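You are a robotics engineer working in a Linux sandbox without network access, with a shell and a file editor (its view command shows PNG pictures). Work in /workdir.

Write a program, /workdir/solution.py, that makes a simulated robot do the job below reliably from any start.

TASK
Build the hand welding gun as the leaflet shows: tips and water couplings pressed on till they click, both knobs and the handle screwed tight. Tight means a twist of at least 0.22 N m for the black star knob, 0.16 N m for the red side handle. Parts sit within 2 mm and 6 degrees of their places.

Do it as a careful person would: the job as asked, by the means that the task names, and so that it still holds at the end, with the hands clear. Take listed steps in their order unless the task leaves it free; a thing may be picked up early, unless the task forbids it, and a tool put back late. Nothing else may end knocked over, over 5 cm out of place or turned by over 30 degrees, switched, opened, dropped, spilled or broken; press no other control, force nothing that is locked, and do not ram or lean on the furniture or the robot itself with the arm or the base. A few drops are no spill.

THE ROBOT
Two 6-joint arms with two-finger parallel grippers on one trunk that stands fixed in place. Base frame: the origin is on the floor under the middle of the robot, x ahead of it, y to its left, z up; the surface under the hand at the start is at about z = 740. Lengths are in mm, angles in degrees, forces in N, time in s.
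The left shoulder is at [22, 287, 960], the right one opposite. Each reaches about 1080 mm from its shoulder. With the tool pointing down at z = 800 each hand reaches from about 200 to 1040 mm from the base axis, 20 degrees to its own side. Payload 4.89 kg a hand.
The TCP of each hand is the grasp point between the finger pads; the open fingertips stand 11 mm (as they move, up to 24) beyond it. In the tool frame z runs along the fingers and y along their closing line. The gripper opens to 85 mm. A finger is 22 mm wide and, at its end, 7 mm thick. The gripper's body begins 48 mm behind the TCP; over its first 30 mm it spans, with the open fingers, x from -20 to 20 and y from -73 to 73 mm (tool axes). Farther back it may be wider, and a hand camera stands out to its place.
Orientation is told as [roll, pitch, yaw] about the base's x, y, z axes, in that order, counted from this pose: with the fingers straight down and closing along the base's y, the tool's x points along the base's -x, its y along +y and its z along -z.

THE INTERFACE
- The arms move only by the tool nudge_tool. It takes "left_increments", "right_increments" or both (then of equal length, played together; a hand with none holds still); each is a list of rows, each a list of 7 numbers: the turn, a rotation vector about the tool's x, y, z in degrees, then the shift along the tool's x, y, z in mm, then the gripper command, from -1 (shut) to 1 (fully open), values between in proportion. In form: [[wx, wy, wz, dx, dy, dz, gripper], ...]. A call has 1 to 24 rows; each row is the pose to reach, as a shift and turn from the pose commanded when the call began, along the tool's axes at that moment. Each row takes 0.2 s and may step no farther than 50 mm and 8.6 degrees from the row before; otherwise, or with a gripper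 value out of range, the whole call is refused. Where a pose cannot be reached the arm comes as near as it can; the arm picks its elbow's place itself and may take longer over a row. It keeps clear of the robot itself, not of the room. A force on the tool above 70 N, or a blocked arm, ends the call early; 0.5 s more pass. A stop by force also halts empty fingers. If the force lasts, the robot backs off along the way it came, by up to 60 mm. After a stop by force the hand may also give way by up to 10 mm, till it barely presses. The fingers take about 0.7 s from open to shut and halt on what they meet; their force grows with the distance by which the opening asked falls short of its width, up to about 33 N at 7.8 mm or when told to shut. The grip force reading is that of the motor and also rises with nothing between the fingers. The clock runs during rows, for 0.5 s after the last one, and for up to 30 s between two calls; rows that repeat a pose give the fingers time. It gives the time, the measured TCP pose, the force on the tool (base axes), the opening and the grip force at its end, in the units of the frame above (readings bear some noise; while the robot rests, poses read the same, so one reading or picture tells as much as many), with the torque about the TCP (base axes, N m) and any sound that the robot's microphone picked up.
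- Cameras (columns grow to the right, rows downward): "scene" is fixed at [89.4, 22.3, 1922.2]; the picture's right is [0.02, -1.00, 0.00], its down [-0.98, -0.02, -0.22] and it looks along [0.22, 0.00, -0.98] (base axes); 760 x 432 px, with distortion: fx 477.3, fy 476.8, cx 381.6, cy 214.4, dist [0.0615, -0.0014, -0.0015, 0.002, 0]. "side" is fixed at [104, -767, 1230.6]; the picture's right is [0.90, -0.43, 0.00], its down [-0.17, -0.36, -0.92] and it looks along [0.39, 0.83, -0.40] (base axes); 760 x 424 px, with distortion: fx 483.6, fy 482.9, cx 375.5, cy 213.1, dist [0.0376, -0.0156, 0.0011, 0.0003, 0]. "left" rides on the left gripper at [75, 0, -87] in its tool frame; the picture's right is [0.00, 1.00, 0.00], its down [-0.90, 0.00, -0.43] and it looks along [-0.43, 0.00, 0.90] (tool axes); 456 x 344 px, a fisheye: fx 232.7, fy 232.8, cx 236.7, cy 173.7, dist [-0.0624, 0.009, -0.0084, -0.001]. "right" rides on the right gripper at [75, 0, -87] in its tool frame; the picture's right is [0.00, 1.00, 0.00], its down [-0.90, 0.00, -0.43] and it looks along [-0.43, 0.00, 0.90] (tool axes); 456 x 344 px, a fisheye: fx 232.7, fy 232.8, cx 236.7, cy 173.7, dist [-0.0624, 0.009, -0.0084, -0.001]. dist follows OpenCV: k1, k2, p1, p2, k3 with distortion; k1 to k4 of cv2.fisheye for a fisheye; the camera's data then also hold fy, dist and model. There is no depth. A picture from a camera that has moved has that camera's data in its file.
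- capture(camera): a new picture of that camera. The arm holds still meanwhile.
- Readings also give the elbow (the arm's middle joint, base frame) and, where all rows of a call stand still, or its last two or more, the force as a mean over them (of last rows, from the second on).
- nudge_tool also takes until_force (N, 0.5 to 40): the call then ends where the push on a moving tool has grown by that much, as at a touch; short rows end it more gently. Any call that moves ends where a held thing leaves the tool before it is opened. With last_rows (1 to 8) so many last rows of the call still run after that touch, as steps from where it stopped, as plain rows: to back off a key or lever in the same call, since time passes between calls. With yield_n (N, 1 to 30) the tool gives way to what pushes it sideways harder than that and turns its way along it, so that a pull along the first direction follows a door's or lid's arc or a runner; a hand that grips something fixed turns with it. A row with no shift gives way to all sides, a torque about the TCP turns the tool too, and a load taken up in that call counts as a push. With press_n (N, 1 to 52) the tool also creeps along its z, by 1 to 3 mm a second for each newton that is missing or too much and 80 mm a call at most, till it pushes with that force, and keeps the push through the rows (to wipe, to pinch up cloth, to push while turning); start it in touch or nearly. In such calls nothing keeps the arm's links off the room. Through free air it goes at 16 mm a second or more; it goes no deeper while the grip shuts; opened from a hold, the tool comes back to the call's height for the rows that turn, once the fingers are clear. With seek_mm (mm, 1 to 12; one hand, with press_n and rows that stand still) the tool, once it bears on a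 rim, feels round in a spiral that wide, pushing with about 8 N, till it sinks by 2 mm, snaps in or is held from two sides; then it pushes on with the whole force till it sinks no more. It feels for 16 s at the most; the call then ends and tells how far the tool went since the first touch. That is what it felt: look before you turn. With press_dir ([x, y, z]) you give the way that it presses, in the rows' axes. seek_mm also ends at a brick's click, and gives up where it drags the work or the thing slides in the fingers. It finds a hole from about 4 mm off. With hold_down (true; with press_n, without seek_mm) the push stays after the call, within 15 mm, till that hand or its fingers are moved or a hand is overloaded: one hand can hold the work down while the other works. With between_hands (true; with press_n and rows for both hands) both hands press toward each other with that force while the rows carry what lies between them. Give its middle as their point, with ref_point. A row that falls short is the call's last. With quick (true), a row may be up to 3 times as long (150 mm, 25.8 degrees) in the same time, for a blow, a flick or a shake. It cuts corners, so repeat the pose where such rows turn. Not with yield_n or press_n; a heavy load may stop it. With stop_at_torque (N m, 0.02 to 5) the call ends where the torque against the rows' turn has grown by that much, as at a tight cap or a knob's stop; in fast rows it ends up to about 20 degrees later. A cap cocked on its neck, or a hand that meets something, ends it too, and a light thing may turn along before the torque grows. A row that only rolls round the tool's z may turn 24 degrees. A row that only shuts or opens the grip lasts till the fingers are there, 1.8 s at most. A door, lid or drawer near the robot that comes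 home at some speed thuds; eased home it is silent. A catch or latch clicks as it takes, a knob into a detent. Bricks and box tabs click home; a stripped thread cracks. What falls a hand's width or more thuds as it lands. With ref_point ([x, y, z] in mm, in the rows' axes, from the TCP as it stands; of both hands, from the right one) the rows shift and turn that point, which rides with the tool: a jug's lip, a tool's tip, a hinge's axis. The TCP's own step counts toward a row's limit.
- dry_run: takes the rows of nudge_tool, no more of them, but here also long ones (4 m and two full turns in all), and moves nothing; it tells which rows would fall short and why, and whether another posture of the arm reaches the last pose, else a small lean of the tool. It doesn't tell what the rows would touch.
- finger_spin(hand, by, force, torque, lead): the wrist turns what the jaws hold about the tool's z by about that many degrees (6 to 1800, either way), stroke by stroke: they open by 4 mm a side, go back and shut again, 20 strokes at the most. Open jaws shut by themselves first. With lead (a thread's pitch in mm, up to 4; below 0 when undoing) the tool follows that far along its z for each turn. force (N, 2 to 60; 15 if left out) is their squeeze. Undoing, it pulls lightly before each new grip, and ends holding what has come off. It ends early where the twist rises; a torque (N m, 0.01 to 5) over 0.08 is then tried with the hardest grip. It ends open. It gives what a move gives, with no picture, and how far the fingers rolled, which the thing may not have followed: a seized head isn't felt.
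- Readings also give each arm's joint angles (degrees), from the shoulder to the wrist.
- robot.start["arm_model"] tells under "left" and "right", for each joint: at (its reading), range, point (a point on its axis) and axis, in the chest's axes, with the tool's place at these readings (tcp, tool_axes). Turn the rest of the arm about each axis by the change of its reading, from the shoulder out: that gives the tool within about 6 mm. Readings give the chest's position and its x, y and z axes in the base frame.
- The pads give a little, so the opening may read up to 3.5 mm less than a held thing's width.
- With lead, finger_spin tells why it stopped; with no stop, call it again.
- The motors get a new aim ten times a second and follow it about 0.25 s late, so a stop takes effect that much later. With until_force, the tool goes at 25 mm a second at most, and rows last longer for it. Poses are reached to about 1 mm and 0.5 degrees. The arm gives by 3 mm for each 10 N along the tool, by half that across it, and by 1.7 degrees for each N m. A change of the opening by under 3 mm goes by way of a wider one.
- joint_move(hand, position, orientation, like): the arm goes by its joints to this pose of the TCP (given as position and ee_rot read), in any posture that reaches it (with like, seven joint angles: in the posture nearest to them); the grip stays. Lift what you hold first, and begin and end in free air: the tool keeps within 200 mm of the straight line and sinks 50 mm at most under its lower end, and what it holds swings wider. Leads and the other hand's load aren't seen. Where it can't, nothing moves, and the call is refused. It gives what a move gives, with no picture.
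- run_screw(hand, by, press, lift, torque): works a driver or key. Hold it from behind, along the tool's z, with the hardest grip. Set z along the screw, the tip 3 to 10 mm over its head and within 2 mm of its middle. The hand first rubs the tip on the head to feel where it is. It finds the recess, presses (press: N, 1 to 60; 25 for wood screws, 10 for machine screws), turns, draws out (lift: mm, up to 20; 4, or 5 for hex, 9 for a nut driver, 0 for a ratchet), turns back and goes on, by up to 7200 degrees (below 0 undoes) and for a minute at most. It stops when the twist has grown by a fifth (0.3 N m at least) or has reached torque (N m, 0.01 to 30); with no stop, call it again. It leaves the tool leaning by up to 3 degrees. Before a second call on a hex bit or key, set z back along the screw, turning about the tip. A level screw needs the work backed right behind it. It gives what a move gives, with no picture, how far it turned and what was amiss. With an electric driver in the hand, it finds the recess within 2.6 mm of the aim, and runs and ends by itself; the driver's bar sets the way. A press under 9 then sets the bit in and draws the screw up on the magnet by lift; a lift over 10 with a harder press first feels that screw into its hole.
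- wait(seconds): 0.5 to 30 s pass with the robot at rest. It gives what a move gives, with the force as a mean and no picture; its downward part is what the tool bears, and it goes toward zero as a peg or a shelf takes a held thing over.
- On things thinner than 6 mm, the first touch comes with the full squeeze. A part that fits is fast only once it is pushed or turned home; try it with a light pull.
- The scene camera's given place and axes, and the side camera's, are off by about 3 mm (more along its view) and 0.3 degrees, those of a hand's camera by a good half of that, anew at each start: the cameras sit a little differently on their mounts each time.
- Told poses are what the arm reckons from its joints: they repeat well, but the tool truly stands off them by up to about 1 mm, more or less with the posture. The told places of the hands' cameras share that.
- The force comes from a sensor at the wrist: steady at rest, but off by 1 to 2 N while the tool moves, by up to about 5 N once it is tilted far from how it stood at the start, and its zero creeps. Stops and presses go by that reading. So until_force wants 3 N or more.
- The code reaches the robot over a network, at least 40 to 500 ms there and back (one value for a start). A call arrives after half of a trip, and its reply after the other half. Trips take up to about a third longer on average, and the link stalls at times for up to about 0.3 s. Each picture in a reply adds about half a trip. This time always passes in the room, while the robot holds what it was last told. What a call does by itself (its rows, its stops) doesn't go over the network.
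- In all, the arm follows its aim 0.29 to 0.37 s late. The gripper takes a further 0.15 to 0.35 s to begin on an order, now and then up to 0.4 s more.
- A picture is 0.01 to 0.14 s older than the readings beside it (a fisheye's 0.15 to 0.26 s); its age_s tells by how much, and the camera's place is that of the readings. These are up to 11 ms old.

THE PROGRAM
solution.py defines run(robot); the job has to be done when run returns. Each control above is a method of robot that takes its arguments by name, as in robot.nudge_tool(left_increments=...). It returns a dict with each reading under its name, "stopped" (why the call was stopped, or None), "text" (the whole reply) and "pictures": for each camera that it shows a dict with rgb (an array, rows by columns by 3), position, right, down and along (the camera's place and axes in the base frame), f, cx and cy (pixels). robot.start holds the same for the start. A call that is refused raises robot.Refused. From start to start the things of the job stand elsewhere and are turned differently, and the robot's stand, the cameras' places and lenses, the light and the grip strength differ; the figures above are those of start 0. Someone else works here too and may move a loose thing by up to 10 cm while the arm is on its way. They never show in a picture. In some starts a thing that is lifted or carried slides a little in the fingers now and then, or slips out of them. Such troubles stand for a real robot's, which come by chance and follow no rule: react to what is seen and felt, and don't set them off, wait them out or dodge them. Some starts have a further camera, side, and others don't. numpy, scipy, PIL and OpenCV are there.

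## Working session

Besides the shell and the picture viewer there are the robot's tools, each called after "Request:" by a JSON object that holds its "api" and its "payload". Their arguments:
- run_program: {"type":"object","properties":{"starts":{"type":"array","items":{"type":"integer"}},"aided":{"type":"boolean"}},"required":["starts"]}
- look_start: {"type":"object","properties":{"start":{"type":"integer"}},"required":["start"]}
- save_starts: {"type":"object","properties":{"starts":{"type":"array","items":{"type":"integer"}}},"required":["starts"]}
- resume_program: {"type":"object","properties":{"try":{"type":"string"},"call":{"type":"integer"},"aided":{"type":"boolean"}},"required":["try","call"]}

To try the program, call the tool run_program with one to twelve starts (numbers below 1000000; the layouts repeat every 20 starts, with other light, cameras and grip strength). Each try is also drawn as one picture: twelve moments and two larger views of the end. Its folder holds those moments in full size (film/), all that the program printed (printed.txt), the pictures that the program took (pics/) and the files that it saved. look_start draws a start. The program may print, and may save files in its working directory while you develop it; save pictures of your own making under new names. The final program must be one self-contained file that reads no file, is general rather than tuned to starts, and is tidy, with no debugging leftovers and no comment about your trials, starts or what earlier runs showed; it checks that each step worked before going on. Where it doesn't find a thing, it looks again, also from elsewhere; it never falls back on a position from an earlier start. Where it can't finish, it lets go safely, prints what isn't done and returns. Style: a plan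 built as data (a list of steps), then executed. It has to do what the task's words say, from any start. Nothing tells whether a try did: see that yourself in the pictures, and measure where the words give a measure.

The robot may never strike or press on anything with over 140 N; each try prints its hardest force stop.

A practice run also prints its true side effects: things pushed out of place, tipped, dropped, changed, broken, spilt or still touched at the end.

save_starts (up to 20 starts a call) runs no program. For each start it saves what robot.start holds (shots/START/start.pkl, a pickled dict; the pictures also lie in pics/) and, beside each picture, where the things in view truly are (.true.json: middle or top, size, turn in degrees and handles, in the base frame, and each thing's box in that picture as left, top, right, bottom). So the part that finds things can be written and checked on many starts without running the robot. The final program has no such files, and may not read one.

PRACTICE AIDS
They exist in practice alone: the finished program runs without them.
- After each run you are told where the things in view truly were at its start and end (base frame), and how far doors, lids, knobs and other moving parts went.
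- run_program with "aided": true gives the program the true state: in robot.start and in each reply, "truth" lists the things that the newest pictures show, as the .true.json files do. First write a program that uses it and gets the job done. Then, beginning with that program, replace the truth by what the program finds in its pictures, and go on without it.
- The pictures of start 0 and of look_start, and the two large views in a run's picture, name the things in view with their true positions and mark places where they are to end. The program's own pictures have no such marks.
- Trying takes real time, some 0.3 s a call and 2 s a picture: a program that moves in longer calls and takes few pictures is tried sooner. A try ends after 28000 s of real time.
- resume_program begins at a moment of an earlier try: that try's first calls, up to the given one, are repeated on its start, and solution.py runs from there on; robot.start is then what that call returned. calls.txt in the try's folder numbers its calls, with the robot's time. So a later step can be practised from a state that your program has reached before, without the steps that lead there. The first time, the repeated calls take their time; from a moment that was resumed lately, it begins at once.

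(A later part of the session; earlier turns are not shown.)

Request:
{"api": "run_program", "payload": {"starts": [62,63,64,67,71,72,73,74,76,77,78,79]}}

```text
start 62: the program ran to its end; ended at 1307 s after 520 calls; force stops 0; side effects: none; picture: runs/020_start62/film.png
truly, at the start (base frame, mm): flanged bush middle [420.0, -229.0, 750.0], turned -44.0 degrees; short copper arm middle [481.0, 479.0, 748.0], turned -84.0 degrees; long copper arm middle [362.0, 518.0, 760.0], turned -91.0 degrees; air cylinder middle [546.0, 338.0, 759.0], turned -84.0 degrees; clevis pin middle [671.0, -51.0, 758.0], turned 83.0 degrees; clevis pin middle [321.0, 217.0, 758.0], turned -107.0 degrees; copper shunt middle [572.0, 479.0, 747.0], turned 86.0 degrees; steel collar middle [582.0, -171.0, 746.0], turned -95.0 degrees; steel collar middle [292.0, -1.0, 746.0], turned -80.0 degrees; nylon spacer middle [603.0, -30.0, 753.0], turned -6.0 degrees; nylon spacer middle [532.0, -25.0, 753.0], turned 72.0 degrees; nylon spacer middle [310.0, -67.0, 753.0], turned 78.0 degrees; yellow side plate middle [580.0, -288.0, 758.0], turned -51.0 degrees; copper gun tip middle [335.0, 81.0, 756.0], turned -90.0 degrees; copper gun tip middle [335.0, 37.0, 756.0], turned -90.0 degrees; black star knob middle [353.0, -239.0, 751.0], turned -84.0 degrees
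truly, at the end (base frame, mm): flanged bush middle [545.0, 120.0, 786.0], turned 0.0 degrees; short copper arm middle [443.0, 80.0, 790.0], turned -90.0 degrees; long copper arm middle [540.0, 102.0, 802.0], turned -90.0 degrees; air cylinder middle [480.0, 203.0, 805.0], turned -90.0 degrees; clevis pin middle [415.0, 203.0, 804.0], turned 100.0 degrees; clevis pin middle [545.0, 202.0, 804.0], turned -105.0 degrees; copper shunt middle [516.0, 61.0, 805.0], turned -91.0 degrees; steel collar middle [488.0, 79.0, 818.0], turned -88.0 degrees; steel collar middle [545.0, 79.0, 818.0], turned -50.0 degrees; nylon spacer middle [545.0, 120.0, 811.0], turned 12.0 degrees; nylon spacer middle [435.0, 105.0, 811.0], turned 56.0 degrees; nylon spacer middle [435.0, 155.0, 811.0], turned 107.0 degrees; yellow side plate middle [490.0, 117.0, 842.0], turned -90.0 degrees; copper gun tip middle [465.0, 1.0, 790.0], turned -90.0 degrees; copper gun tip middle [516.0, 1.0, 790.0], turned -91.0 degrees; black star knob middle [435.0, 105.0, 839.0], turned -63.0 degrees
The gun is built.

start 63: the program ran to its end; ended at 1491 s after 547 calls; force stops 0; side effects: none; picture: runs/020_start63/film.png
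truly, at the start (base frame, mm): flanged bush middle [573.0, -235.0, 750.0], turned 27.0 degrees; short copper arm middle [431.0, 537.0, 748.0], turned -92.0 degrees; long copper arm middle [343.0, 628.0, 760.0], turned -106.0 degrees; air cylinder middle [626.0, 420.0, 759.0], turned 179.0 degrees; clevis pin middle [662.0, 90.0, 758.0], turned 88.0 degrees; clevis pin middle [300.0, 331.0, 758.0], turned 158.0 degrees; copper shunt middle [762.0, 577.0, 747.0], turned 75.0 degrees; steel collar middle [466.0, 63.0, 746.0], turned -140.0 degrees; steel collar middle [515.0, 79.0, 746.0], turned 138.0 degrees; nylon spacer middle [654.0, 306.0, 753.0], turned 147.0 degrees; nylon spacer middle [442.0, -197.0, 753.0], turned 98.0 degrees; nylon spacer middle [319.0, -237.0, 753.0], turned 151.0 degrees; yellow side plate middle [506.0, -89.0, 758.0], turned -117.0 degrees; copper gun tip middle [335.0, 181.0, 756.0], turned -90.0 degrees; copper gun tip middle [335.0, 137.0, 756.0], turned -90.0 degrees; black star knob middle [299.0, -56.0, 751.0], turned -108.0 degrees
truly, at the end (base frame, mm): flanged bush middle [545.0, 220.0, 786.0], turned 15.0 degrees; short copper arm middle [443.0, 181.0, 790.0], turned -90.0 degrees; long copper arm middle [540.0, 202.0, 802.0], turned -90.0 degrees; air cylinder middle [480.0, 303.0, 805.0], turned -90.0 degrees; clevis pin middle [415.0, 303.0, 804.0], turned 104.0 degrees; clevis pin middle [545.0, 303.0, 804.0], turned 143.0 degrees; copper shunt middle [516.0, 161.0, 805.0], turned -90.0 degrees; steel collar middle [545.0, 179.0, 818.0], turned -124.0 degrees; steel collar middle [488.0, 179.0, 818.0], turned 153.0 degrees; nylon spacer middle [435.0, 255.0, 811.0], turned 147.0 degrees; nylon spacer middle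 [545.0, 220.0, 811.0], turned 144.0 degrees; nylon spacer middle [435.0, 205.0, 811.0], turned -164.0 degrees; yellow side plate middle [490.0, 217.0, 842.0], turned -90.0 degrees; copper gun tip middle [463.0, 101.0, 790.0], turned -90.0 degrees; copper gun tip middle [515.0, 101.0, 790.0], turned -90.0 degrees; black star knob middle [435.0, 205.0, 839.0], turned -131.0 degrees
The gun is built.

start 64: the program ran to its end; ended at 1452 s after 693 calls; force stops 0; side effects: hg knob on the floor; picture: runs/020_start64/film.png
truly, at the start (base frame, mm): flanged bush middle [565.0, 60.0, 750.0], turned 36.0 degrees; short copper arm middle [360.0, 482.0, 748.0], turned -88.0 degrees; long copper arm middle [288.0, 410.0, 760.0], turned -84.0 degrees; air cylinder middle [596.0, 580.0, 759.0], turned 13.0 degrees; clevis pin middle [343.0, -35.0, 758.0], turned -173.0 degrees; clevis pin middle [297.0, 13.0, 758.0], turned -78.0 degrees; copper shunt middle [472.0, 436.0, 747.0], turned -126.0 degrees; steel collar middle [621.0, -87.0, 746.0], turned 144.0 degrees; steel collar middle [323.0, -163.0, 746.0], turned 101.0 degrees; nylon spacer middle [356.0, -119.0, 753.0], turned 24.0 degrees; nylon spacer middle [542.0, 8.0, 753.0], turned -110.0 degrees; nylon spacer middle [620.0, 33.0, 753.0], turned -68.0 degrees; yellow side plate middle [553.0, -240.0, 758.0], turned 84.0 degrees; copper gun tip middle [285.0, 131.0, 756.0], turned -90.0 degrees; copper gun tip middle [285.0, 87.0, 756.0], turned -90.0 degrees; black star knob middle [277.0, -269.0, 751.0], turned -133.0 degrees
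truly, at the end (base frame, mm): flanged bush middle [495.0, 170.0, 786.0], turned 65.0 degrees; short copper arm middle [394.0, 131.0, 790.0], turned -89.0 degrees; long copper arm middle [490.0, 152.0, 802.0], turned -90.0 degrees; air cylinder middle [430.0, 253.0, 805.0], turned -90.0 degrees; clevis pin middle [365.0, 253.0, 804.0], turned -126.0 degrees; clevis pin middle [496.0, 252.0, 804.0], turned -34.0 degrees; copper shunt middle [467.0, 110.0, 805.0], turned -90.0 degrees; steel collar middle [496.0, 128.0, 818.0], turned 160.0 degrees; steel collar middle [438.0, 129.0, 818.0], turned 131.0 degrees; nylon spacer middle [495.0, 170.0, 811.0], turned 88.0 degrees; nylon spacer middle [385.0, 155.0, 811.0], turned -109.0 degrees; nylon spacer middle [385.0, 205.0, 811.0], turned -61.0 degrees; yellow side plate middle [440.0, 167.0, 842.0], turned -90.0 degrees; copper gun tip middle [285.0, 131.0, 756.0], turned -90.0 degrees; copper gun tip middle [284.0, 88.0, 756.0], turned -90.0 degrees; black star knob middle [495.0, 170.0, 839.0], turned -153.0 degrees
Stopped: no way to take hold. Not done: knob on the threaded stud; tip on the long arm; tip on the short arm; side handle; red coupling; blue coupling

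start 67: the program ran to its end; ended at 1710 s after 708 calls; force stops 0; side effects: none; picture: runs/020_start67/film.png
truly, at the start (base frame, mm): flanged bush middle [335.0, -81.0, 750.0], turned -65.0 degrees; short copper arm middle [418.0, 564.0, 748.0], turned -91.0 degrees; long copper arm middle [333.0, 464.0, 760.0], turned -91.0 degrees; air cylinder middle [472.0, 541.0, 759.0], turned -180.0 degrees; clevis pin middle [622.0, 128.0, 758.0], turned -15.0 degrees; clevis pin middle [686.0, 188.0, 758.0], turned 121.0 degrees; copper shunt middle [618.0, 473.0, 747.0], turned -134.0 degrees; steel collar middle [307.0, 263.0, 746.0], turned 43.0 degrees; steel collar middle [386.0, -272.0, 746.0], turned 127.0 degrees; nylon spacer middle [359.0, -27.0, 753.0], turned 58.0 degrees; nylon spacer middle [643.0, 87.0, 753.0], turned -42.0 degrees; nylon spacer middle [353.0, 78.0, 753.0], turned 37.0 degrees; yellow side plate middle [710.0, -153.0, 758.0], turned 124.0 degrees; copper gun tip middle [335.0, 181.0, 756.0], turned -90.0 degrees; copper gun tip middle [335.0, 137.0, 756.0], turned -90.0 degrees; black star knob middle [457.0, -178.0, 751.0], turned -25.0 degrees
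truly, at the end (base frame, mm): flanged bush middle [545.0, 220.0, 787.0], turned -14.0 degrees; short copper arm middle [443.0, 181.0, 790.0], turned -90.0 degrees; long copper arm middle [540.0, 202.0, 802.0], turned -90.0 degrees; air cylinder middle [480.0, 303.0, 805.0], turned -90.0 degrees; clevis pin middle [415.0, 303.0, 804.0], turned 1.0 degrees; clevis pin middle [545.0, 303.0, 804.0], turned 137.0 degrees; copper shunt middle [517.0, 160.0, 805.0], turned -91.0 degrees; steel collar middle [546.0, 179.0, 818.0], turned 28.0 degrees; steel collar middle [488.0, 179.0, 818.0], turned 154.0 degrees; nylon spacer middle [435.0, 205.0, 811.0], turned 89.0 degrees; nylon spacer middle [435.0, 255.0, 811.0], turned -26.0 degrees; nylon spacer middle [545.0, 220.0, 811.0], turned 67.0 degrees; yellow side plate middle [490.0, 217.0, 842.0], turned -90.0 degrees; copper gun tip middle [464.0, 101.0, 790.0], turned -90.0 degrees; copper gun tip middle [517.0, 100.0, 790.0], turned -90.0 degrees; black star knob middle [545.0, 220.0, 839.0], turned -89.0 degrees
Stopped: the hand did not get to its place. Not done: blue coupling

start 71: the program ran to its end; ended at 1378 s after 511 calls; force stops 0; side effects: none; picture: runs/020_start71/film.png
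truly, at the start (base frame, mm): flanged bush middle [411.0, 65.0, 750.0], turned 31.0 degrees; short copper arm middle [478.0, 552.0, 748.0], turned -71.0 degrees; long copper arm middle [329.0, 563.0, 760.0], turned -102.0 degrees; air cylinder middle [327.0, 332.0, 759.0], turned -45.0 degrees; clevis pin middle [485.0, -64.0, 758.0], turned 101.0 degrees; clevis pin middle [360.0, 91.0, 758.0], turned 18.0 degrees; copper shunt middle [636.0, 621.0, 747.0], turned 15.0 degrees; steel collar middle [555.0, 73.0, 746.0], turned 25.0 degrees; steel collar middle [514.0, 61.0, 746.0], turned 177.0 degrees; nylon spacer middle [340.0, 37.0, 753.0], turned -118.0 degrees; nylon spacer middle [362.0, -109.0, 753.0], turned 135.0 degrees; nylon spacer middle [703.0, -20.0, 753.0], turned -54.0 degrees; yellow side plate middle [507.0, -236.0, 758.0], turned 150.0 degrees; copper gun tip middle [335.0, 181.0, 756.0], turned -90.0 degrees; copper gun tip middle [335.0, 137.0, 756.0], turned -90.0 degrees; black star knob middle [580.0, -96.0, 751.0], turned -127.0 degrees
truly, at the end (base frame, mm): flanged bush middle [545.0, 220.0, 786.0], turned 63.0 degrees; short copper arm middle [444.0, 180.0, 790.0], turned -89.0 degrees; long copper arm middle [540.0, 202.0, 802.0], turned -90.0 degrees; air cylinder middle [480.0, 303.0, 805.0], turned -90.0 degrees; clevis pin middle [546.0, 303.0, 804.0], turned 146.0 degrees; clevis pin middle [415.0, 303.0, 804.0], turned 53.0 degrees; copper shunt middle [517.0, 160.0, 805.0], turned -90.0 degrees; steel collar middle [545.0, 179.0, 818.0], turned -5.0 degrees; steel collar middle [488.0, 179.0, 818.0], turned -154.0 degrees; nylon spacer middle [545.0, 220.0, 811.0], turned -88.0 degrees; nylon spacer middle [435.0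, 255.0, 811.0], turned -165.0 degrees; nylon spacer middle [435.0, 205.0, 811.0], turned -55.0 degrees; yellow side plate middle [490.0, 217.0, 842.0], turned -90.0 degrees; copper gun tip middle [466.0, 101.0, 790.0], turned -91.0 degrees; copper gun tip middle [515.0, 101.0, 790.0], turned -90.0 degrees; black star knob middle [435.0, 205.0, 839.0], turned -136.0 degrees
The gun is built.

start 72: the program ran to its end; ended at 1341 s after 508 calls; force stops 0; side effects: none; picture: runs/020_start72/film.png
truly, at the start (base frame, mm): flanged bush middle [354.0, -342.0, 750.0], turned -168.0 degrees; short copper arm middle [492.0, 426.0, 748.0], turned -97.0 degrees; long copper arm middle [394.0, 437.0, 760.0], turned -78.0 degrees; air cylinder middle [591.0, 424.0, 759.0], turned -167.0 degrees; clevis pin middle [395.0, -35.0, 758.0], turned -140.0 degrees; clevis pin middle [456.0, -56.0, 758.0], turned 138.0 degrees; copper shunt middle [739.0, 582.0, 747.0], turned -40.0 degrees; steel collar middle [489.0, -158.0, 746.0], turned 92.0 degrees; steel collar middle [340.0, 154.0, 746.0], turned 172.0 degrees; nylon spacer middle [731.0, -91.0, 753.0], turned -131.0 degrees; nylon spacer middle [394.0, 221.0, 753.0], turned -171.0 degrees; nylon spacer middle [694.0, 32.0, 753.0], turned 47.0 degrees; yellow side plate middle [602.0, -207.0, 758.0], turned -88.0 degrees; copper gun tip middle [385.0, 81.0, 756.0], turned -90.0 degrees; copper gun tip middle [385.0, 37.0, 756.0], turned -90.0 degrees; black star knob middle [454.0, -259.0, 751.0], turned -57.0 degrees
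truly, at the end (base frame, mm): flanged bush middle [595.0, 120.0, 786.0], turned -120.0 degrees; short copper arm middle [494.0, 81.0, 790.0], turned -90.0 degrees; long copper arm middle [590.0, 102.0, 802.0], turned -90.0 degrees; air cylinder middle [529.0, 203.0, 805.0], turned -90.0 degrees; clevis pin middle [465.0, 203.0, 804.0], turned -106.0 degrees; clevis pin middle [594.0, 203.0, 804.0], turned 169.0 degrees; copper shunt middle [566.0, 61.0, 805.0], turned -90.0 degrees; steel collar middle [595.0, 79.0, 818.0], turned 122.0 degrees; steel collar middle [538.0, 79.0, 818.0], turned 172.0 degrees; nylon spacer middle [595.0, 120.0, 811.0], turned -116.0 degrees; nylon spacer middle [485.0, 105.0, 811.0], turned 175.0 degrees; nylon spacer middle [485.0, 155.0, 811.0], turned 46.0 degrees; yellow side plate middle [540.0, 117.0, 842.0], turned -90.0 degrees; copper gun tip middle [514.0, 1.0, 790.0], turned -89.0 degrees; copper gun tip middle [566.0, 1.0, 790.0], turned -90.0 degrees; black star knob middle [595.0, 120.0, 839.0], turned -83.0 degrees
The gun is built.

start 73: the program ran to its end; ended at 1338 s after 475 calls; force stops 0; side effects: none; picture: runs/020_start73/film.png
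truly, at the start (base frame, mm): flanged bush middle [374.0, -77.0, 750.0], turned -93.0 degrees; short copper arm middle [438.0, 463.0, 748.0], turned -97.0 degrees; long copper arm middle [335.0, 414.0, 760.0], turned -78.0 degrees; air cylinder middle [522.0, 476.0, 759.0], turned 16.0 degrees; clevis pin middle [634.0, 239.0, 758.0], turned 79.0 degrees; clevis pin middle [450.0, -47.0, 758.0], turned -33.0 degrees; copper shunt middle [721.0, 527.0, 747.0], turned 49.0 degrees; steel collar middle [602.0, 100.0, 746.0], turned 75.0 degrees; steel collar middle [301.0, -13.0, 746.0], turned 134.0 degrees; nylon spacer middle [619.0, -29.0, 753.0], turned 127.0 degrees; nylon spacer middle [401.0, -9.0, 753.0], turned -157.0 degrees; nylon spacer middle [415.0, -342.0, 753.0], turned -143.0 degrees; yellow side plate middle [597.0, -185.0, 758.0], turned -65.0 degrees; copper gun tip middle [335.0, 82.0, 756.0], turned -90.0 degrees; copper gun tip middle [334.0, 38.0, 756.0], turned -90.0 degrees; black star knob middle [312.0, -165.0, 751.0], turned 179.0 degrees
truly, at the end (base frame, mm): flanged bush middle [545.0, 120.0, 787.0], turned -64.0 degrees; short copper arm middle [444.0, 81.0, 790.0], turned -90.0 degrees; long copper arm middle [540.0, 102.0, 802.0], turned -90.0 degrees; air cylinder middle [480.0, 203.0, 805.0], turned -90.0 degrees; clevis pin middle [415.0, 203.0, 804.0], turned 49.0 degrees; clevis pin middle [545.0, 203.0, 804.0], turned -3.0 degrees; copper shunt middle [517.0, 60.0, 805.0], turned -90.0 degrees; steel collar middle [488.0, 79.0, 818.0], turned 60.0 degrees; steel collar middle [545.0, 78.0, 818.0], turned 150.0 degrees; nylon spacer middle [435.0, 155.0, 811.0], turned 141.0 degrees; nylon spacer middle [435.0, 105.0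, 811.0], turned -126.0 degrees; nylon spacer middle [545.0, 120.0, 811.0], turned -172.0 degrees; yellow side plate middle [490.0, 117.0, 842.0], turned -90.0 degrees; copper gun tip middle [464.0, 1.0, 790.0], turned -90.0 degrees; copper gun tip middle [516.0, 1.0, 790.0], turned -90.0 degrees; black star knob middle [545.0, 120.0, 839.0], turned 153.0 degrees
The gun is built.

start 74: the program ran to its end; ended at 1369 s after 478 calls; force stops 0; side effects: none; picture: runs/020_start74/film.png
truly, at the start (base frame, mm): flanged bush middle [260.0, -193.0, 750.0], turned 179.0 degrees; short copper arm middle [393.0, 595.0, 748.0], turned -94.0 degrees; long copper arm middle [325.0, 642.0, 760.0], turned -92.0 degrees; air cylinder middle [485.0, 592.0, 759.0], turned -177.0 degrees; clevis pin middle [557.0, 138.0, 758.0], turned -171.0 degrees; clevis pin middle [418.0, 90.0, 758.0], turned 42.0 degrees; copper shunt middle [568.0, 783.0, 747.0], turned 68.0 degrees; steel collar middle [303.0, 76.0, 746.0], turned -162.0 degrees; steel collar middle [260.0, -22.0, 746.0], turned 134.0 degrees; nylon spacer middle [574.0, 253.0, 753.0], turned -155.0 degrees; nylon spacer middle [475.0, -46.0, 753.0], turned -103.0 degrees; nylon spacer middle [594.0, 71.0, 753.0], turned -92.0 degrees; yellow side plate middle [589.0, -108.0, 758.0], turned 174.0 degrees; copper gun tip middle [285.0, 231.0, 756.0], turned -90.0 degrees; copper gun tip middle [285.0, 187.0, 756.0], turned -90.0 degrees; black star knob middle [403.0, -80.0, 751.0], turned 3.0 degrees
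truly, at the end (base frame, mm): flanged bush middle [495.0, 270.0, 786.0], turned -109.0 degrees; short copper arm middle [393.0, 230.0, 790.0], turned -90.0 degrees; long copper arm middle [489.0, 252.0, 802.0], turned -90.0 degrees; air cylinder middle [430.0, 353.0, 805.0], turned -90.0 degrees; clevis pin middle [365.0, 353.0, 804.0], turned -75.0 degrees; clevis pin middle [495.0, 353.0, 804.0], turned 126.0 degrees; copper shunt middle [466.0, 211.0, 805.0], turned -90.0 degrees; steel collar middle [494.0, 229.0, 818.0], turned -132.0 degrees; steel collar middle [438.0, 229.0, 818.0], turned 180.0 degrees; nylon spacer middle [385.0, 305.0, 811.0], turned -169.0 degrees; nylon spacer middle [495.0, 270.0, 811.0], turned -58.0 degrees; nylon spacer middle [385.0, 255.0, 811.0], turned -77.0 degrees; yellow side plate middle [440.0, 267.0, 842.0], turned -90.0 degrees; copper gun tip middle [464.0, 151.0, 790.0], turned 91.0 degrees; copper gun tip middle [414.0, 151.0, 790.0], turned 91.0 degrees; black star knob middle [495.0, 270.0, 839.0], turned -22.0 degrees
The gun is built.

start 76: the program ran to its end; ended at 1462 s after 622 calls; force stops 0; side effects: none; picture: runs/020_start76/film.png
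truly, at the start (base frame, mm): flanged bush middle [489.0, -270.0, 750.0], turned 28.0 degrees; short copper arm middle [448.0, 611.0, 748.0], turned -118.0 degrees; long copper arm middle [312.0, 566.0, 760.0], turned -89.0 degrees; air cylinder middle [287.0, 350.0, 759.0], turned -180.0 degrees; clevis pin middle [694.0, -47.0, 758.0], turned 165.0 degrees; clevis pin middle [522.0, 67.0, 758.0], turned -40.0 degrees; copper shunt middle [636.0, 512.0, 747.0], turned -87.0 degrees; steel collar middle [259.0, -84.0, 746.0], turned -59.0 degrees; steel collar middle [224.0, 146.0, 746.0], turned -79.0 degrees; nylon spacer middle [324.0, 232.0, 753.0], turned -39.0 degrees; nylon spacer middle [573.0, 160.0, 753.0], turned 145.0 degrees; nylon spacer middle [565.0, 60.0, 753.0], turned -151.0 degrees; yellow side plate middle [482.0, -176.0, 758.0], turned 89.0 degrees; copper gun tip middle [285.0, 181.0, 756.0], turned -90.0 degrees; copper gun tip middle [285.0, 137.0, 756.0], turned -90.0 degrees; black star knob middle [468.0, 84.0, 751.0], turned -85.0 degrees
truly, at the end (base frame, mm): flanged bush middle [495.0, 220.0, 786.0], turned 73.0 degrees; short copper arm middle [394.0, 180.0, 790.0], turned -90.0 degrees; long copper arm middle [490.0, 202.0, 802.0], turned -90.0 degrees; air cylinder middle [430.0, 303.0, 805.0], turned -90.0 degrees; clevis pin middle [495.0, 303.0, 804.0], turned 121.0 degrees; clevis pin middle [365.0, 303.0, 804.0], turned 20.0 degrees; copper shunt middle [466.0, 161.0, 805.0], turned -90.0 degrees; steel collar middle [438.0, 179.0, 818.0], turned -78.0 degrees; nylon spacer middle [385.0, 205.0, 811.0], turned -38.0 degrees; nylon spacer middle [495.0, 220.0, 811.0], turned 101.0 degrees; nylon spacer middle [385.0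, 255.0, 811.0], turned -136.0 degrees; yellow side plate middle [440.0, 217.0, 842.0], turned -90.0 degrees; copper gun tip middle [414.0, 101.0, 790.0], turned -90.0 degrees; copper gun tip middle [467.0, 101.0, 790.0], turned -90.0 degrees; black star knob middle [385.0, 205.0, 839.0], turned -3.0 degrees; black star knob middle [495.0, 220.0, 839.0], turned 37.0 degrees
The gun is built.

start 77: the program ran to its end; ended at 1613 s after 567 calls; force stops 0; side effects: none; picture: runs/020_start77/film.png
truly, at the start (base frame, mm): flanged bush middle [424.0, 115.0, 750.0], turned -73.0 degrees; short copper arm middle [423.0, 635.0, 748.0], turned -88.0 degrees; long copper arm middle [343.0, 605.0, 760.0], turned -85.0 degrees; air cylinder middle [486.0, 628.0, 759.0], turned -179.0 degrees; clevis pin middle [675.0, 31.0, 758.0], turned -117.0 degrees; clevis pin middle [357.0, -64.0, 758.0], turned -143.0 degrees; copper shunt middle [612.0, 609.0, 747.0], turned 135.0 degrees; steel collar middle [338.0, 125.0, 746.0], turned 89.0 degrees; steel collar middle [344.0, -247.0, 746.0], turned -163.0 degrees; nylon spacer middle [366.0, -190.0, 753.0], turned 151.0 degrees; nylon spacer middle [301.0, 294.0, 753.0], turned 135.0 degrees; nylon spacer middle [325.0, -2.0, 753.0], turned -78.0 degrees; yellow side plate middle [519.0, -159.0, 758.0], turned -122.0 degrees; copper gun tip middle [335.0, 232.0, 756.0], turned -90.0 degrees; copper gun tip middle [334.0, 188.0, 756.0], turned -90.0 degrees; black star knob middle [395.0, -134.0, 751.0], turned 10.0 degrees
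truly, at the end (base frame, mm): flanged bush middle [545.0, 270.0, 786.0], turned -43.0 degrees; short copper arm middle [443.0, 230.0, 790.0], turned -90.0 degrees; long copper arm middle [540.0, 253.0, 802.0], turned -90.0 degrees; air cylinder middle [480.0, 353.0, 805.0], turned -90.0 degrees; clevis pin middle [415.0, 353.0, 804.0], turned -86.0 degrees; clevis pin middle [545.0, 353.0, 804.0], turned -80.0 degrees; copper shunt middle [517.0, 211.0, 805.0], turned -89.0 degrees; steel collar middle [488.0, 229.0, 818.0], turned 89.0 degrees; steel collar middle [545.0, 229.0, 818.0], turned -119.0 degrees; nylon spacer middle [545.0, 270.0, 811.0], turned -149.0 degrees; nylon spacer middle [435.0, 255.0, 811.0], turned 120.0 degrees; nylon spacer middle [435.0, 305.0, 811.0], turned -33.0 degrees; yellow side plate middle [490.0, 267.0, 842.0], turned -90.0 degrees; copper gun tip middle [464.0, 151.0, 790.0], turned -90.0 degrees; copper gun tip middle [517.0, 152.0, 790.0], turned -90.0 degrees; black star knob middle [545.0, 270.0, 839.0], turned -28.0 degrees
The gun is built.

start 78: the program ran to its end; ended at 1395 s after 499 calls; force stops 0; side effects: none; picture: runs/020_start78/film.png
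truly, at the start (base frame, mm): flanged bush middle [490.0, -114.0, 750.0], turned 45.0 degrees; short copper arm middle [360.0, 610.0, 748.0], turned -96.0 degrees; long copper arm middle [265.0, 559.0, 760.0], turned -86.0 degrees; air cylinder middle [525.0, 508.0, 759.0], turned 33.0 degrees; clevis pin middle [571.0, 76.0, 758.0], turned 20.0 degrees; clevis pin middle [526.0, 79.0, 758.0], turned 95.0 degrees; copper shunt middle [582.0, 697.0, 747.0], turned 75.0 degrees; steel collar middle [269.0, -110.0, 746.0], turned -80.0 degrees; steel collar middle [402.0, -106.0, 746.0], turned 20.0 degrees; nylon spacer middle [647.0, -62.0, 753.0], turned -121.0 degrees; nylon spacer middle [314.0, -182.0, 753.0], turned -66.0 degrees; nylon spacer middle [257.0, -38.0, 753.0], turned 137.0 degrees; yellow side plate middle [450.0, -246.0, 758.0], turned 153.0 degrees; copper gun tip middle [285.0, 181.0, 756.0], turned -90.0 degrees; copper gun tip middle [285.0, 137.0, 756.0], turned -90.0 degrees; black star knob middle [340.0, 22.0, 751.0], turned -93.0 degrees
truly, at the end (base frame, mm): flanged bush middle [495.0, 220.0, 787.0], turned 90.0 degrees; short copper arm middle [394.0, 180.0, 790.0], turned -90.0 degrees; long copper arm middle [490.0, 202.0, 802.0], turned -90.0 degrees; air cylinder middle [430.0, 303.0, 805.0], turned -90.0 degrees; clevis pin middle [495.0, 303.0, 804.0], turned 51.0 degrees; clevis pin middle [365.0, 303.0, 804.0], turned 124.0 degrees; copper shunt middle [467.0, 161.0, 805.0], turned -89.0 degrees; steel collar middle [438.0, 179.0, 818.0], turned -49.0 degrees; steel collar middle [495.0, 179.0, 818.0], turned 49.0 degrees; nylon spacer middle [385.0, 255.0, 811.0], turned -105.0 degrees; nylon spacer middle [385.0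, 205.0, 811.0], turned -13.0 degrees; nylon spacer middle [495.0, 220.0, 811.0], turned -178.0 degrees; yellow side plate middle [440.0, 217.0, 842.0], turned -90.0 degrees; copper gun tip middle [466.0, 101.0, 790.0], turned 90.0 degrees; copper gun tip middle [415.0, 101.0, 789.0], turned 91.0 degrees; black star knob middle [385.0, 205.0, 839.0], turned -125.0 degrees
The gun is built.

start 79: the program ran to its end; ended at 1540 s after 614 calls; force stops 0; side effects: none; picture: runs/020_start79/film.png
truly, at the start (base frame, mm): flanged bush middle [688.0, -41.0, 750.0], turned -157.0 degrees; short copper arm middle [375.0, 532.0, 748.0], turned -72.0 degrees; long copper arm middle [267.0, 436.0, 760.0], turned -97.0 degrees; air cylinder middle [466.0, 556.0, 759.0], turned -176.0 degrees; clevis pin middle [616.0, 11.0, 758.0], turned 161.0 degrees; clevis pin middle [573.0, 255.0, 758.0], turned -76.0 degrees; copper shunt middle [641.0, 600.0, 747.0], turned 69.0 degrees; steel collar middle [429.0, 31.0, 746.0], turned -149.0 degrees; steel collar middle [255.0, 195.0, 746.0], turned 112.0 degrees; nylon spacer middle [608.0, -78.0, 753.0], turned -96.0 degrees; nylon spacer middle [594.0, 60.0, 753.0], turned 92.0 degrees; nylon spacer middle [446.0, -169.0, 753.0], turned -172.0 degrees; yellow side plate middle [443.0, -328.0, 758.0], turned -46.0 degrees; copper gun tip middle [285.0, 131.0, 756.0], turned -90.0 degrees; copper gun tip middle [285.0, 87.0, 756.0], turned -90.0 degrees; black star knob middle [318.0, -28.0, 751.0], turned 29.0 degrees
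truly, at the end (base frame, mm): flanged bush middle [495.0, 170.0, 786.0], turned 130.0 degrees; short copper arm middle [394.0, 130.0, 790.0], turned -90.0 degrees; long copper arm middle [490.0, 152.0, 802.0], turned -90.0 degrees; air cylinder middle [430.0, 253.0, 805.0], turned -90.0 degrees; clevis pin middle [495.0, 253.0, 804.0], turned 175.0 degrees; clevis pin middle [365.0, 253.0, 804.0], turned -76.0 degrees; copper shunt middle [466.0, 111.0, 805.0], turned -90.0 degrees; steel collar middle [495.0, 129.0, 818.0], turned 111.0 degrees; nylon spacer middle [385.0, 205.0, 811.0], turned -63.0 degrees; nylon spacer middle [385.0, 155.0, 811.0], turned 106.0 degrees; nylon spacer middle [495.0, 170.0, 811.0], turned -143.0 degrees; yellow side plate middle [440.0, 167.0, 842.0], turned -90.0 degrees; copper gun tip middle [414.0, 51.0, 790.0], turned 93.0 degrees; copper gun tip middle [466.0, 51.0, 790.0], turned -90.0 degrees; black star knob middle [495.0, 170.0, 839.0], turned -22.0 degrees; black star knob middle [385.0, 155.0, 839.0], turned -126.0 degrees
The gun is built.
```

```bash
cd /workdir/dev; python3 rs.py 20:64 20:67 | cut -c1-1500
```

```text
##### 020_start64
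cal rjig0.8 cal ljig0.79
[long arm on #90 v34] OOR wayL9/lean30
[short arm o #111 v39] G v43 -0.4,-0.2@0.62|z-2.1,p-0.8@0.79 L-0.5,0.2,45.8 S-0.1,-0.2,0.7
[air cylinde #132 v44] B v46 -0.4,0.2@0.47 L-0.5,0.5,1.4
[clevis pin  #151 v49] B v51 0.1,0.3@0.37 L0.1,0.3,1.5
[clevis pin  #170 v54] B v56 0.3,0.4@0.39 G v57 -0.3,0.2@0.44|z-0.5,p-0.0@0.44 placed v59 0.4,-0.0@0.43
[shunt on it #189 v59] G v63 -1.3,-0.3@0.35|z-1.8,p-4.6@0.54
[collar on t #208 v64] look v65 3,1 z1.0 m0.29
[collar on t #227 v69] look v70 3,0 z1.0 m0.25
[spacer on t #246 v74] TROUBLE the nylon spacer has left the fingers; refound nylon spacer [627.39 25.12 753. ] [0. 0. 1.] 0.34; look v81 17,74 z1.0 m0.16
[spacer on t #290 v86] G v90 1.8,-0.6@0.71|z2.3,p0.0@0.77 L0.9,0.7,22.2 S0.3,1.3,-2.3
[side plate  #329 v96] look v97 3,0 z1.0 m0.45 G v99 -0.8,0.7@0.7|z0.4,p-1.5@0.82 G v100 -0.9,-1.2@0.82|z-0.5,p-0.2@0.87 L0.3,0.6,18.2 S-0.6,0.7,-0.5
[knob on the #350 v101] OOR wayL5/lean0 L0.3,-0.7,6.8 roll980 roll900 roll306T
[knob on the #378 v106] wayL4/lean0 B v108 -0.2,0.7@0.43 G v109 0.8,-0.8@0.39|z0.9,p0.0@0.38 TROUBLE the hand did not get to its place; G v110 -1.5,-0.4@0.1|z-2.1,p0.0@0.09 look v111 -27,0 z0.0 m0.11 look v112 -27,0 z0.0 m0.11 TROUBLE the star knob is not where it was; refound star knob [557.29 44.29 751. ] [0. 0. 1.] 0.1; look v116 -3,1 z1.0 m0.08 B v117 3.0,1.4@0.18 G v118 -0.3,-1.3@0.08|z4.3,p-0.0@0.17 TROUBLE the hand did not get to its place; #428 HEARD thud, thud TROUBLE the star knob is nowhere to be seen; refound star knob [203.95 186.15 756.1 ] [-1. 0.02 0. ] 0.08; detour 29.11 inf; OOR TROUBLE no way to take hold; detour 29.51 inf; wayR19/lean15 look v168 NONE TROUBLE the star knob is not where it was; refound star knob [202.65 814.18 756.1 ] [-1. 0.01 0. ] 0.08; detour 25.1 inf; OOR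 wayL14/lean60 look v194 NONE TROUBLE the star knob is not where it was; refound star knob [198.45 -188.77 756.1 ] [-1. 0. 0.] 0.07; detour 30.52 inf; OOR TROUBLE no way to take hold; detour 30.28 inf; OOR TROUBLE no way to take hold; detour inf inf; dragging [15. 25.98 0. ]; OOR TROUBLE no way to take hold;
##### 020_start67
cal rjig0.78 cal ljig0.75 found blue coupling [574.63 -150.33 749.35] -99.24 0.0 0.14;
[long arm on #89 v34] L0.6,0.4,14.2 S-0.1,-0.6,0.9
[short arm o #110 v39] G v43 0.5,-0.3@0.59|z-3.0,p-0.3@0.79 L-0.3,0.2,25.1 S-1.0,0.5,0.6
[air cylinde #130 v44] B v46 0.1,-0.2@0.46
[clevis pin  #150 v49] B v51 -0.3,0.5@0.31 G v52 -0.3,0.9@0.4|z-0.9,p0.0@0.41 L0.1,0.6,7.8 S-3.2,0.1,1.6 placed v54 -0.4,0.0@0.4
[clevis pin  #170 v54] B v56 0.0,0.3@0.49 G v58 0.3,-0.2@0.44|z0.1,p0.0@0.43 L-0.5,-0.1,1.3
[collar on t #227 v69] G v72 0.1,0.8@0.39|z0.2,p0.0@0.38 L0.4,-0.1,5.7 S-0.9,-0.2,0.4
[spacer on t #247 v74] L-0.3,-0.4,45.5 S-0.7,-0.3,1.2
[spacer on t #286 v84] look v85 -18,-49 z1.0 m0.34 look v86 -14,-41 z1.0 m0.34 L0.3,0.0,29.8 S-0.3,-0.1,0.9
[side plate  #314 v91] look v92 2,2 z1.0 m0.35 G v95 -0.3,-1.0@0.72|z-0.9,p-0.6@0.86
[knob on the #334 v96] B v98 -0.2,0.1@0.46 L-0.1,0.2,7.2 roll1090 roll900 roll206T
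[knob on the #356 v101] wayL4/lean0 TROUBLE no way to take hold; detour 13.26 inf; wayL4/lean0 B v104 -0.3,-0.0@0.34 G v105 1.5,-0.1@0.32|z-9.9,p0.0@0.29 G v106 -1.2,0.0@0.18|z-1.6,p-0.0@0.18 look v107 -7,-5 z0.0 m0.12 detour 23.62 inf; wayL15/lean30 look v108 20,8 z1.0 m0.07 TROUBLE the star knob is not where it was; refound star knob [388.11 -65.07 756.1 ] [0.76 0.65 0. ] 0.13; detour 23.28 inf; wayR14/lean45 look v136 4,3 z1.0 m0.17 B v137 1.2,0.0@0.2 G v138 -0.1,-0.8@0.2|z-7.0,p-0.0@0.2 G v139 0.6,-0.0@0.16|z1.0,p0.0@0.18 look v140 -6,-4 z0.0 m0.15 detour 23.31 inf; wayR14/lean45 look v141 4,3 z1.0 m0.14 B v142 1.7,-0.2@0.2 G v143 1.1,0.1@0.18|z1.4,p0.0@0.18 G v144 0.7,-0.9@0.18|z-6.0,p-0.0@0.19 look v145 -5,-3 z0.0 m0.11 detour 23.32 inf; wayR14/lean45 look v146 10,5 z0.0 m0.17 wayR14/lean30 look v147 -0,-0 z0.0 m0.08 B v148 -1.8,0.0@0.28 G v149 0.7,0.1@0.28|z0.5,p-0.0@0.31 G v150 -0.6,-0.6@0.33|z1.2,p0.0@0.34 look v151 4,-2 z-1.0 m0.23 detour inf inf; wayR22/lean60 look v156 -7,2 z0.0 m0.12 detour 23.29 inf; wayR14/lean45 wayR0/lean0 L0.4,0.3,7.1 roll1030 roll900 roll253T
[tip on the  #567 v166] wayR3/lean0 B v168 0.3,0.2@0.43 G v170 0.1,-0.6@0.44|z0.3,p0.0@0.47 L-8.1,-0.5,0.2 S-1.6,-0.2,0.8 P12!2,0,1
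[tip on the  #589 v171] wayR3/lean0 L4.4,0.4,0.0 P12!0,0,0
[side handle #610 v176] L0.1,0.7,2.6 roll980 roll80T
[red couplin #634 v181] L-0.1,0.4,6.8 P12!-0,0,2
[blue coupli #654 v186] detour 23.38 16.01; OOR wayL18/lean45 TROUBLE the robot refused: row 1 steps farther than a row can; nothing moved; detour 24.08 19.22; wayL19/lean45 TROUBLE the hand did not get to its place; detour 25.92 20.79; wayL21/lean45 TROUBLE the hand did not get to its place; detour 26.09 20.83; wayL21/lean45 TROUBLE the hand did not get to its place; detour 27.42 22.44; wayL22/lean45 TROUBLE the hand did not get to its place; detour 28.02 23.17; wayL23/lean45 TROUBLE the hand did not get to its place; detour 29.92 24.79; wayL25/lean45 TROUBLE the hand did not get to its place; detour 30.09 24.83; wayL25/lean45 TROUBLE the hand did not get to its place; detour 31.42 26.44; wayL26/lean45 TROUBLE the hand did not get to its place; detour 32.02 27.18; wayL27/lean45 TROUBLE the hand did not get to its place;
```

```bash
cd /workdir/dev; cat lg.sh sv.py; awk '/== knob on the thr/{p=1} p' ../runs/020_start64/log.txt | sed 's/  */ /g' | cut -c1-190 | head -48; echo; awk '/== blue/{p=1} p' ../runs/020_start67/log.txt | sed 's/  */ /g' | cut -c1-190 | head -24
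```

```text
#!/bin/bash
# lg.sh run[:start]
r=${1%%:*}; s='*'; [[ $1 == *:* ]] && s=${1##*:}
cat /workdir/runs/$(printf %03d $r)_start$s/log.txt | sed -e 's/stopped in row \([0-9]*\) (\w* hand): the force on the tool changed by as much as was asked.*/TOUCH\1/' -e 's/\[ */[/g' -e 's/  */ /g'
from lib import *
# sv.py run cols scale k...
run,cols,sc=sys.argv[1],int(sys.argv[2]),float(sys.argv[3]); ks=[]
for a in sys.argv[4:]:
    ks+=list(range(int(a.split('-')[0]),int(a.split('-')[1])+1)) if '-' in a else [int(a)]
ks=[k for k in ks if k<nviews(run)]
show([draw(lv(run,k),sc=sc) for k in ks],cols,labels=ks)
== knob on the threaded stud
way star knob left 3.69 1.0 2.56 0.13 0.0 40.2
 #382 t=854.2 l p=[383. 36. 873.8] r=[-0.1, -0.2, 65.5] F=[-0.8 -0.2 0.1] T=[ 0.06 -0.15 0.05] w=85.1 g=0.0
 #383 t=855.5 l p=[383. 36.2 833.7] r=[-0.1, 0.2, 65.4] F=[-0.2 -0.2 0.5] T=[ 0.06 -0.06 0.05] w=85.1 g=0.1
 view 107
close look star knob [(array([1.39, 0.9 , 0. ]), array([0., 0., 1.]), 5.199197130458992, np.float32(0.22219616))]
 #387 t=860.8 l p=[384.9 35.9 793. ] r=[-0.1, 0.2, 64.9] F=[ 0.5 -0.5 -0.1] T=[0.11 0.03 0.04] w=40.0 g=0.1
 #388 t=862.7 l p=[384.8 35.9 773.3] r=[-0.1, 0.2, 64.9] F=[-0.3 0.2 0.1] T=[ 0.01 -0.09 0.05] w=40.0 g=0.1
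 view 108
between [-0.25 0.71 0. ] 0.43
 #390 t=864.3 l p=[384.9 35.7 773.5] r=[0.1, -0.2, 64.9] F=[0.4 0.3 0.5] T=[-0.04 -0.01 0.04] w=31.9 g=19.9
held star knob [-1.0, 0.0, 0.0, -0.3776, 0.0, 1.0, 0.0, 0.0, 0.0, 0.0, -1.0, 33.5022]
 #391 t=866.1 l p=[384.1 35.9 794.7] r=[0.0, 0.0, 64.9] F=[ -0.6 -0.1 -10.9] T=[-0.12 -0.06 0.01] w=31.9 g=19.3
 view 109
gauge [ 0.76 -0.76 0. 0. 0. -0.07] 0.39 [ 0.19 -0.8 0.89 0. 0. -0.12] 0.38
 #393 t=869.5 l p=[386.5 154.5 890.1] r=[-0.3, 0.2, 30.1] F=[-1. -3. 6.] T=[-0.03 0.07 0.04] w=31.9 g=19.8
TROUBLE the hand did not get to its place
 #394 t=870.8 l p=[386.3 154.7 898.2] r=[0.0, 0.0, 30.3] F=[-0.5 -0.6 0. ] T=[ 0.12 -0.09 0.01] w=31.9 g=19.8
 #395 t=875.5 l p=[582.1 49.1 786.7] r=[-0.4, 0.0, -29.8] F=[-1.3 -1.1 8.9] T=[0.04 0.06 0.04] w=31.9 g=19.8
 view 110
gauge [-1.52 -0.38 0. 0. 0. 0. ] 0.1 [-0.11 0.07 -2.08 0. 0. 0.05] 0.09
 #397 t=877.0 l p=[582.1 49.6 783.1] r=[0.0, 0.1, -29.8] F=[-1.6 -3.3 15.5] T=[0.16 0.06 0.07] w=31.2 g=19.7
 #398 t=878.1 l p=[582.1 50.2 782.4] r=[0.1, 0.2, -29.8] F=[ 0.7 -0.6 1.5] T=[0.05 0.04 0.03] w=31.7 g=19.6 stopped in row 2 (left hand): the force on the tool changed by as much as was aske
 #399 t=879.4 l p=[581.6 51.4 782.4] r=[0.4, -0.2, -29.8] F=[-0.2 -0.3 -0.2] T=[ 0.07 -0.06 0.03] w=47.5 g=0.1
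 #400 t=881.2 l p=[581.2 50.8 837.6] r=[0.4, -0.2, -29.8] F=[ 0.2 -1. -1.1] T=[ 0.17 -0.01 0.03] w=47.5 g=0.0
 view 111
close look star knob [(array([-27.3 , 0.34, 5.1 ]), array([ 0.3 , -0.95, 0. ]), 17.555086309023693, np.float32(0.11291369))]
way star knob left 0.01 0.0 0.0 0.01 0.0 48.2
 #404 t=885.9 l p=[582.2 50. 820.5] r=[0.1, 0.2, -29.8] F=[-0.2 -0.3 0.6] T=[ 0.07 -0.05 0.04] w=85.1 g=0.1
 view 112
close look star knob [(array([-27.28, 0.28, 5.1 ]), array([ 0.33, -0.94, 0. ]), 19.459197109285814, np.float32(0.1116903))]
TROUBLE the star knob is not where it was
 #406 t=887.9 l p=[582.1 50. 820.6] r=[0.1, 0.2, -29.8] F=[ 0.3 -0.6 -0.6] T=[0.12 0.01 0.03] w=85.1 g=0.0
 #407 t=892.6 l p=[582.2 49.9 910.4] r=[0.0, 0.1, -109.8] F=[ 0. -0.5 -0.4] T=[ 0.1 -0.04 0.01] w=85.1 g=0.1
 view 113
 #409 t=897.6 l p=[582.1 49.9 910.3] r=[0.1, 0.0, 0.1] F=[-0.1 -0.7 -0.4] T=[ 0.14 -0.04 0.02] w=85.1 g=0.1
 view 114
 #411 t=902.5 l p=[582. 50. 910.2] r=[0.2, 0.0, 110.2] F=[-0.3 -0.4 -0.7] T=[ 0.1 -0.05 0.01] w=85.1 g=0.0
 view 115
refound star knob [557.29 44.29 751. ] [0. 0. 1.] 0.1
way star knob left 0.27 0.0 0.24 0.03 0.0 48.2
 #415 t=909.6 l p=[557.4 44.1 819.9] r=[0.1, 0.0, 15.7] F=[0. 0.4 0.5] T=[-0.02 -0.03 0.03] w=85.1 g=0.0
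 view 116
close look star knob [(array([-3.46, 1.03, 0. ]), array([0., 0., 1.]), 0.2513914501465425, np.float32(0.0833944))]
 #419 t=914.5 l p=[553.6 44.7 771.4] r=[0.2, 0.0, 0.5] F=[-0.5 -0.4 -0.1] T=[ 0.09 -0.11 0.04] w=48.4 g=0.1
 #420 t=915.7 l p=[553.9 44.9 770.5] r=[0.2, 0.0, 0.5] F=[-0.3 0. 0.5] T=[ 0.05 -0.07 0.03] w=48.4 g=0.0
 view 117
between [3.05 1.44 0. ] 0.18

== blue coupling
detour 23.38 16.01
out of reach left [array([ 572.23, -165.12, 764.64]), array([423.68, 380.84, 856.72])] [np.float64(59.99999999999999), np.float64(29.999999999999993)]
out of reach left [array([419.21, 371.72, 850.85])] [np.float64(45.00000000000001)]
out of reach left [array([421.2 , 366.91, 850.85])] [np.float64(45.00000000000001)]
way blue coupling left 18.39 3.67 6.27 8.46 45.0 34.7
 #664 t=1590.9 l p=[ 560.2 -161.5 930.3] r=[0.3, 42.3, -95.5] F=[-0.1 -0.5 -0.2] T=[ 0.09 -0.01 0.01] w=85.2 g=0.1 left hand out of reach, approached as far as the arm can: row 18 (row 18: j
TROUBLE the robot refused: row 1 steps farther than a row can; nothing moved
 #666 t=1592.5 l p=[ 560.4 -161.2 930.5] r=[0.3, 42.3, -95.5] F=[-0.2 -1. -0.2] T=[ 0.13 -0.01 0. ] w=85.2 g=0.0
detour 24.08 19.22
way blue coupling left 19.22 3.67 7.1 8.45 45.0 34.7
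 #669 t=1603.2 l p=[ 566.1 -182.6 894.4] r=[0.8, -15.0, 20.3] F=[0.7 0.3 0.4] T=[-0.05 0.13 0.02] w=85.2 g=0.0
 #670 t=1606.4 l p=[ 566.5 -192.4 875.8] r=[0.2, -42.9, 75.8] F=[-0.5 -1. 0.5] T=[ 0.08 -0.02 -0.01] w=85.2 g=0.1 left hand out of reach, approached as far as the arm can: row 12 (row 12: jo
TROUBLE the hand did not get to its place
 #671 t=1607.7 l p=[ 566.3 -192.1 876.1] r=[0.2, -42.9, 75.8] F=[-0.4 -0.9 0.3] T=[ 0.09 -0.03 -0.01] w=85.2 g=0.0
detour 25.92 20.79
way blue coupling left 20.79 3.67 8.67 8.45 45.0 34.7
 #674 t=1613.4 l p=[ 565.8 -191.3 876. ] r=[0.2, -42.9, 76.3] F=[-0.4 -0.7 0. ] T=[ 0.08 -0.03 0.01] w=85.2 g=0.0 left hand out of reach, approached as far as the arm can: row 2 (row 2: join
TROUBLE the hand did not get to its place
 #675 t=1614.7 l p=[ 565.7 -191.3 876.1] r=[0.2, -42.9, 76.3] F=[-0.1 -0.9 -0.1] T=[0.12 0.01 0.03] w=85.2 g=0.1
detour 26.09 20.83
way blue coupling left 20.83 3.67 8.7 8.46 45.0 34.7
 #678 t=1625.3 l p=[ 566.9 -193.1 831.9] r=[-2.5, 11.5, -33.2] F=[1.8 0.1 0.1] T=[-0.02 0.26 0.03] w=85.2 g=0.1
 #679 t=1627.8 l p=[ 566.4 -192.9 817.3] r=[-1.5, 28.1, -66.7] F=[0.3 0. 0. ] T=[0. 0.04 0.02] w=85.2 g=0.1 left hand out of reach, approached as far as the arm can: row 8 (row 8: joint 3 at
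```

```bash
cd /workdir/dev; python3 sv.py 20:67 4 0.8 102 103 104 105 106 107 108 109; cp ../t.png ../t2.png;  python3 sv.py 20:64 4 0.8 107 108 109 110 111 112 116 117
```

```text
(no output)
```

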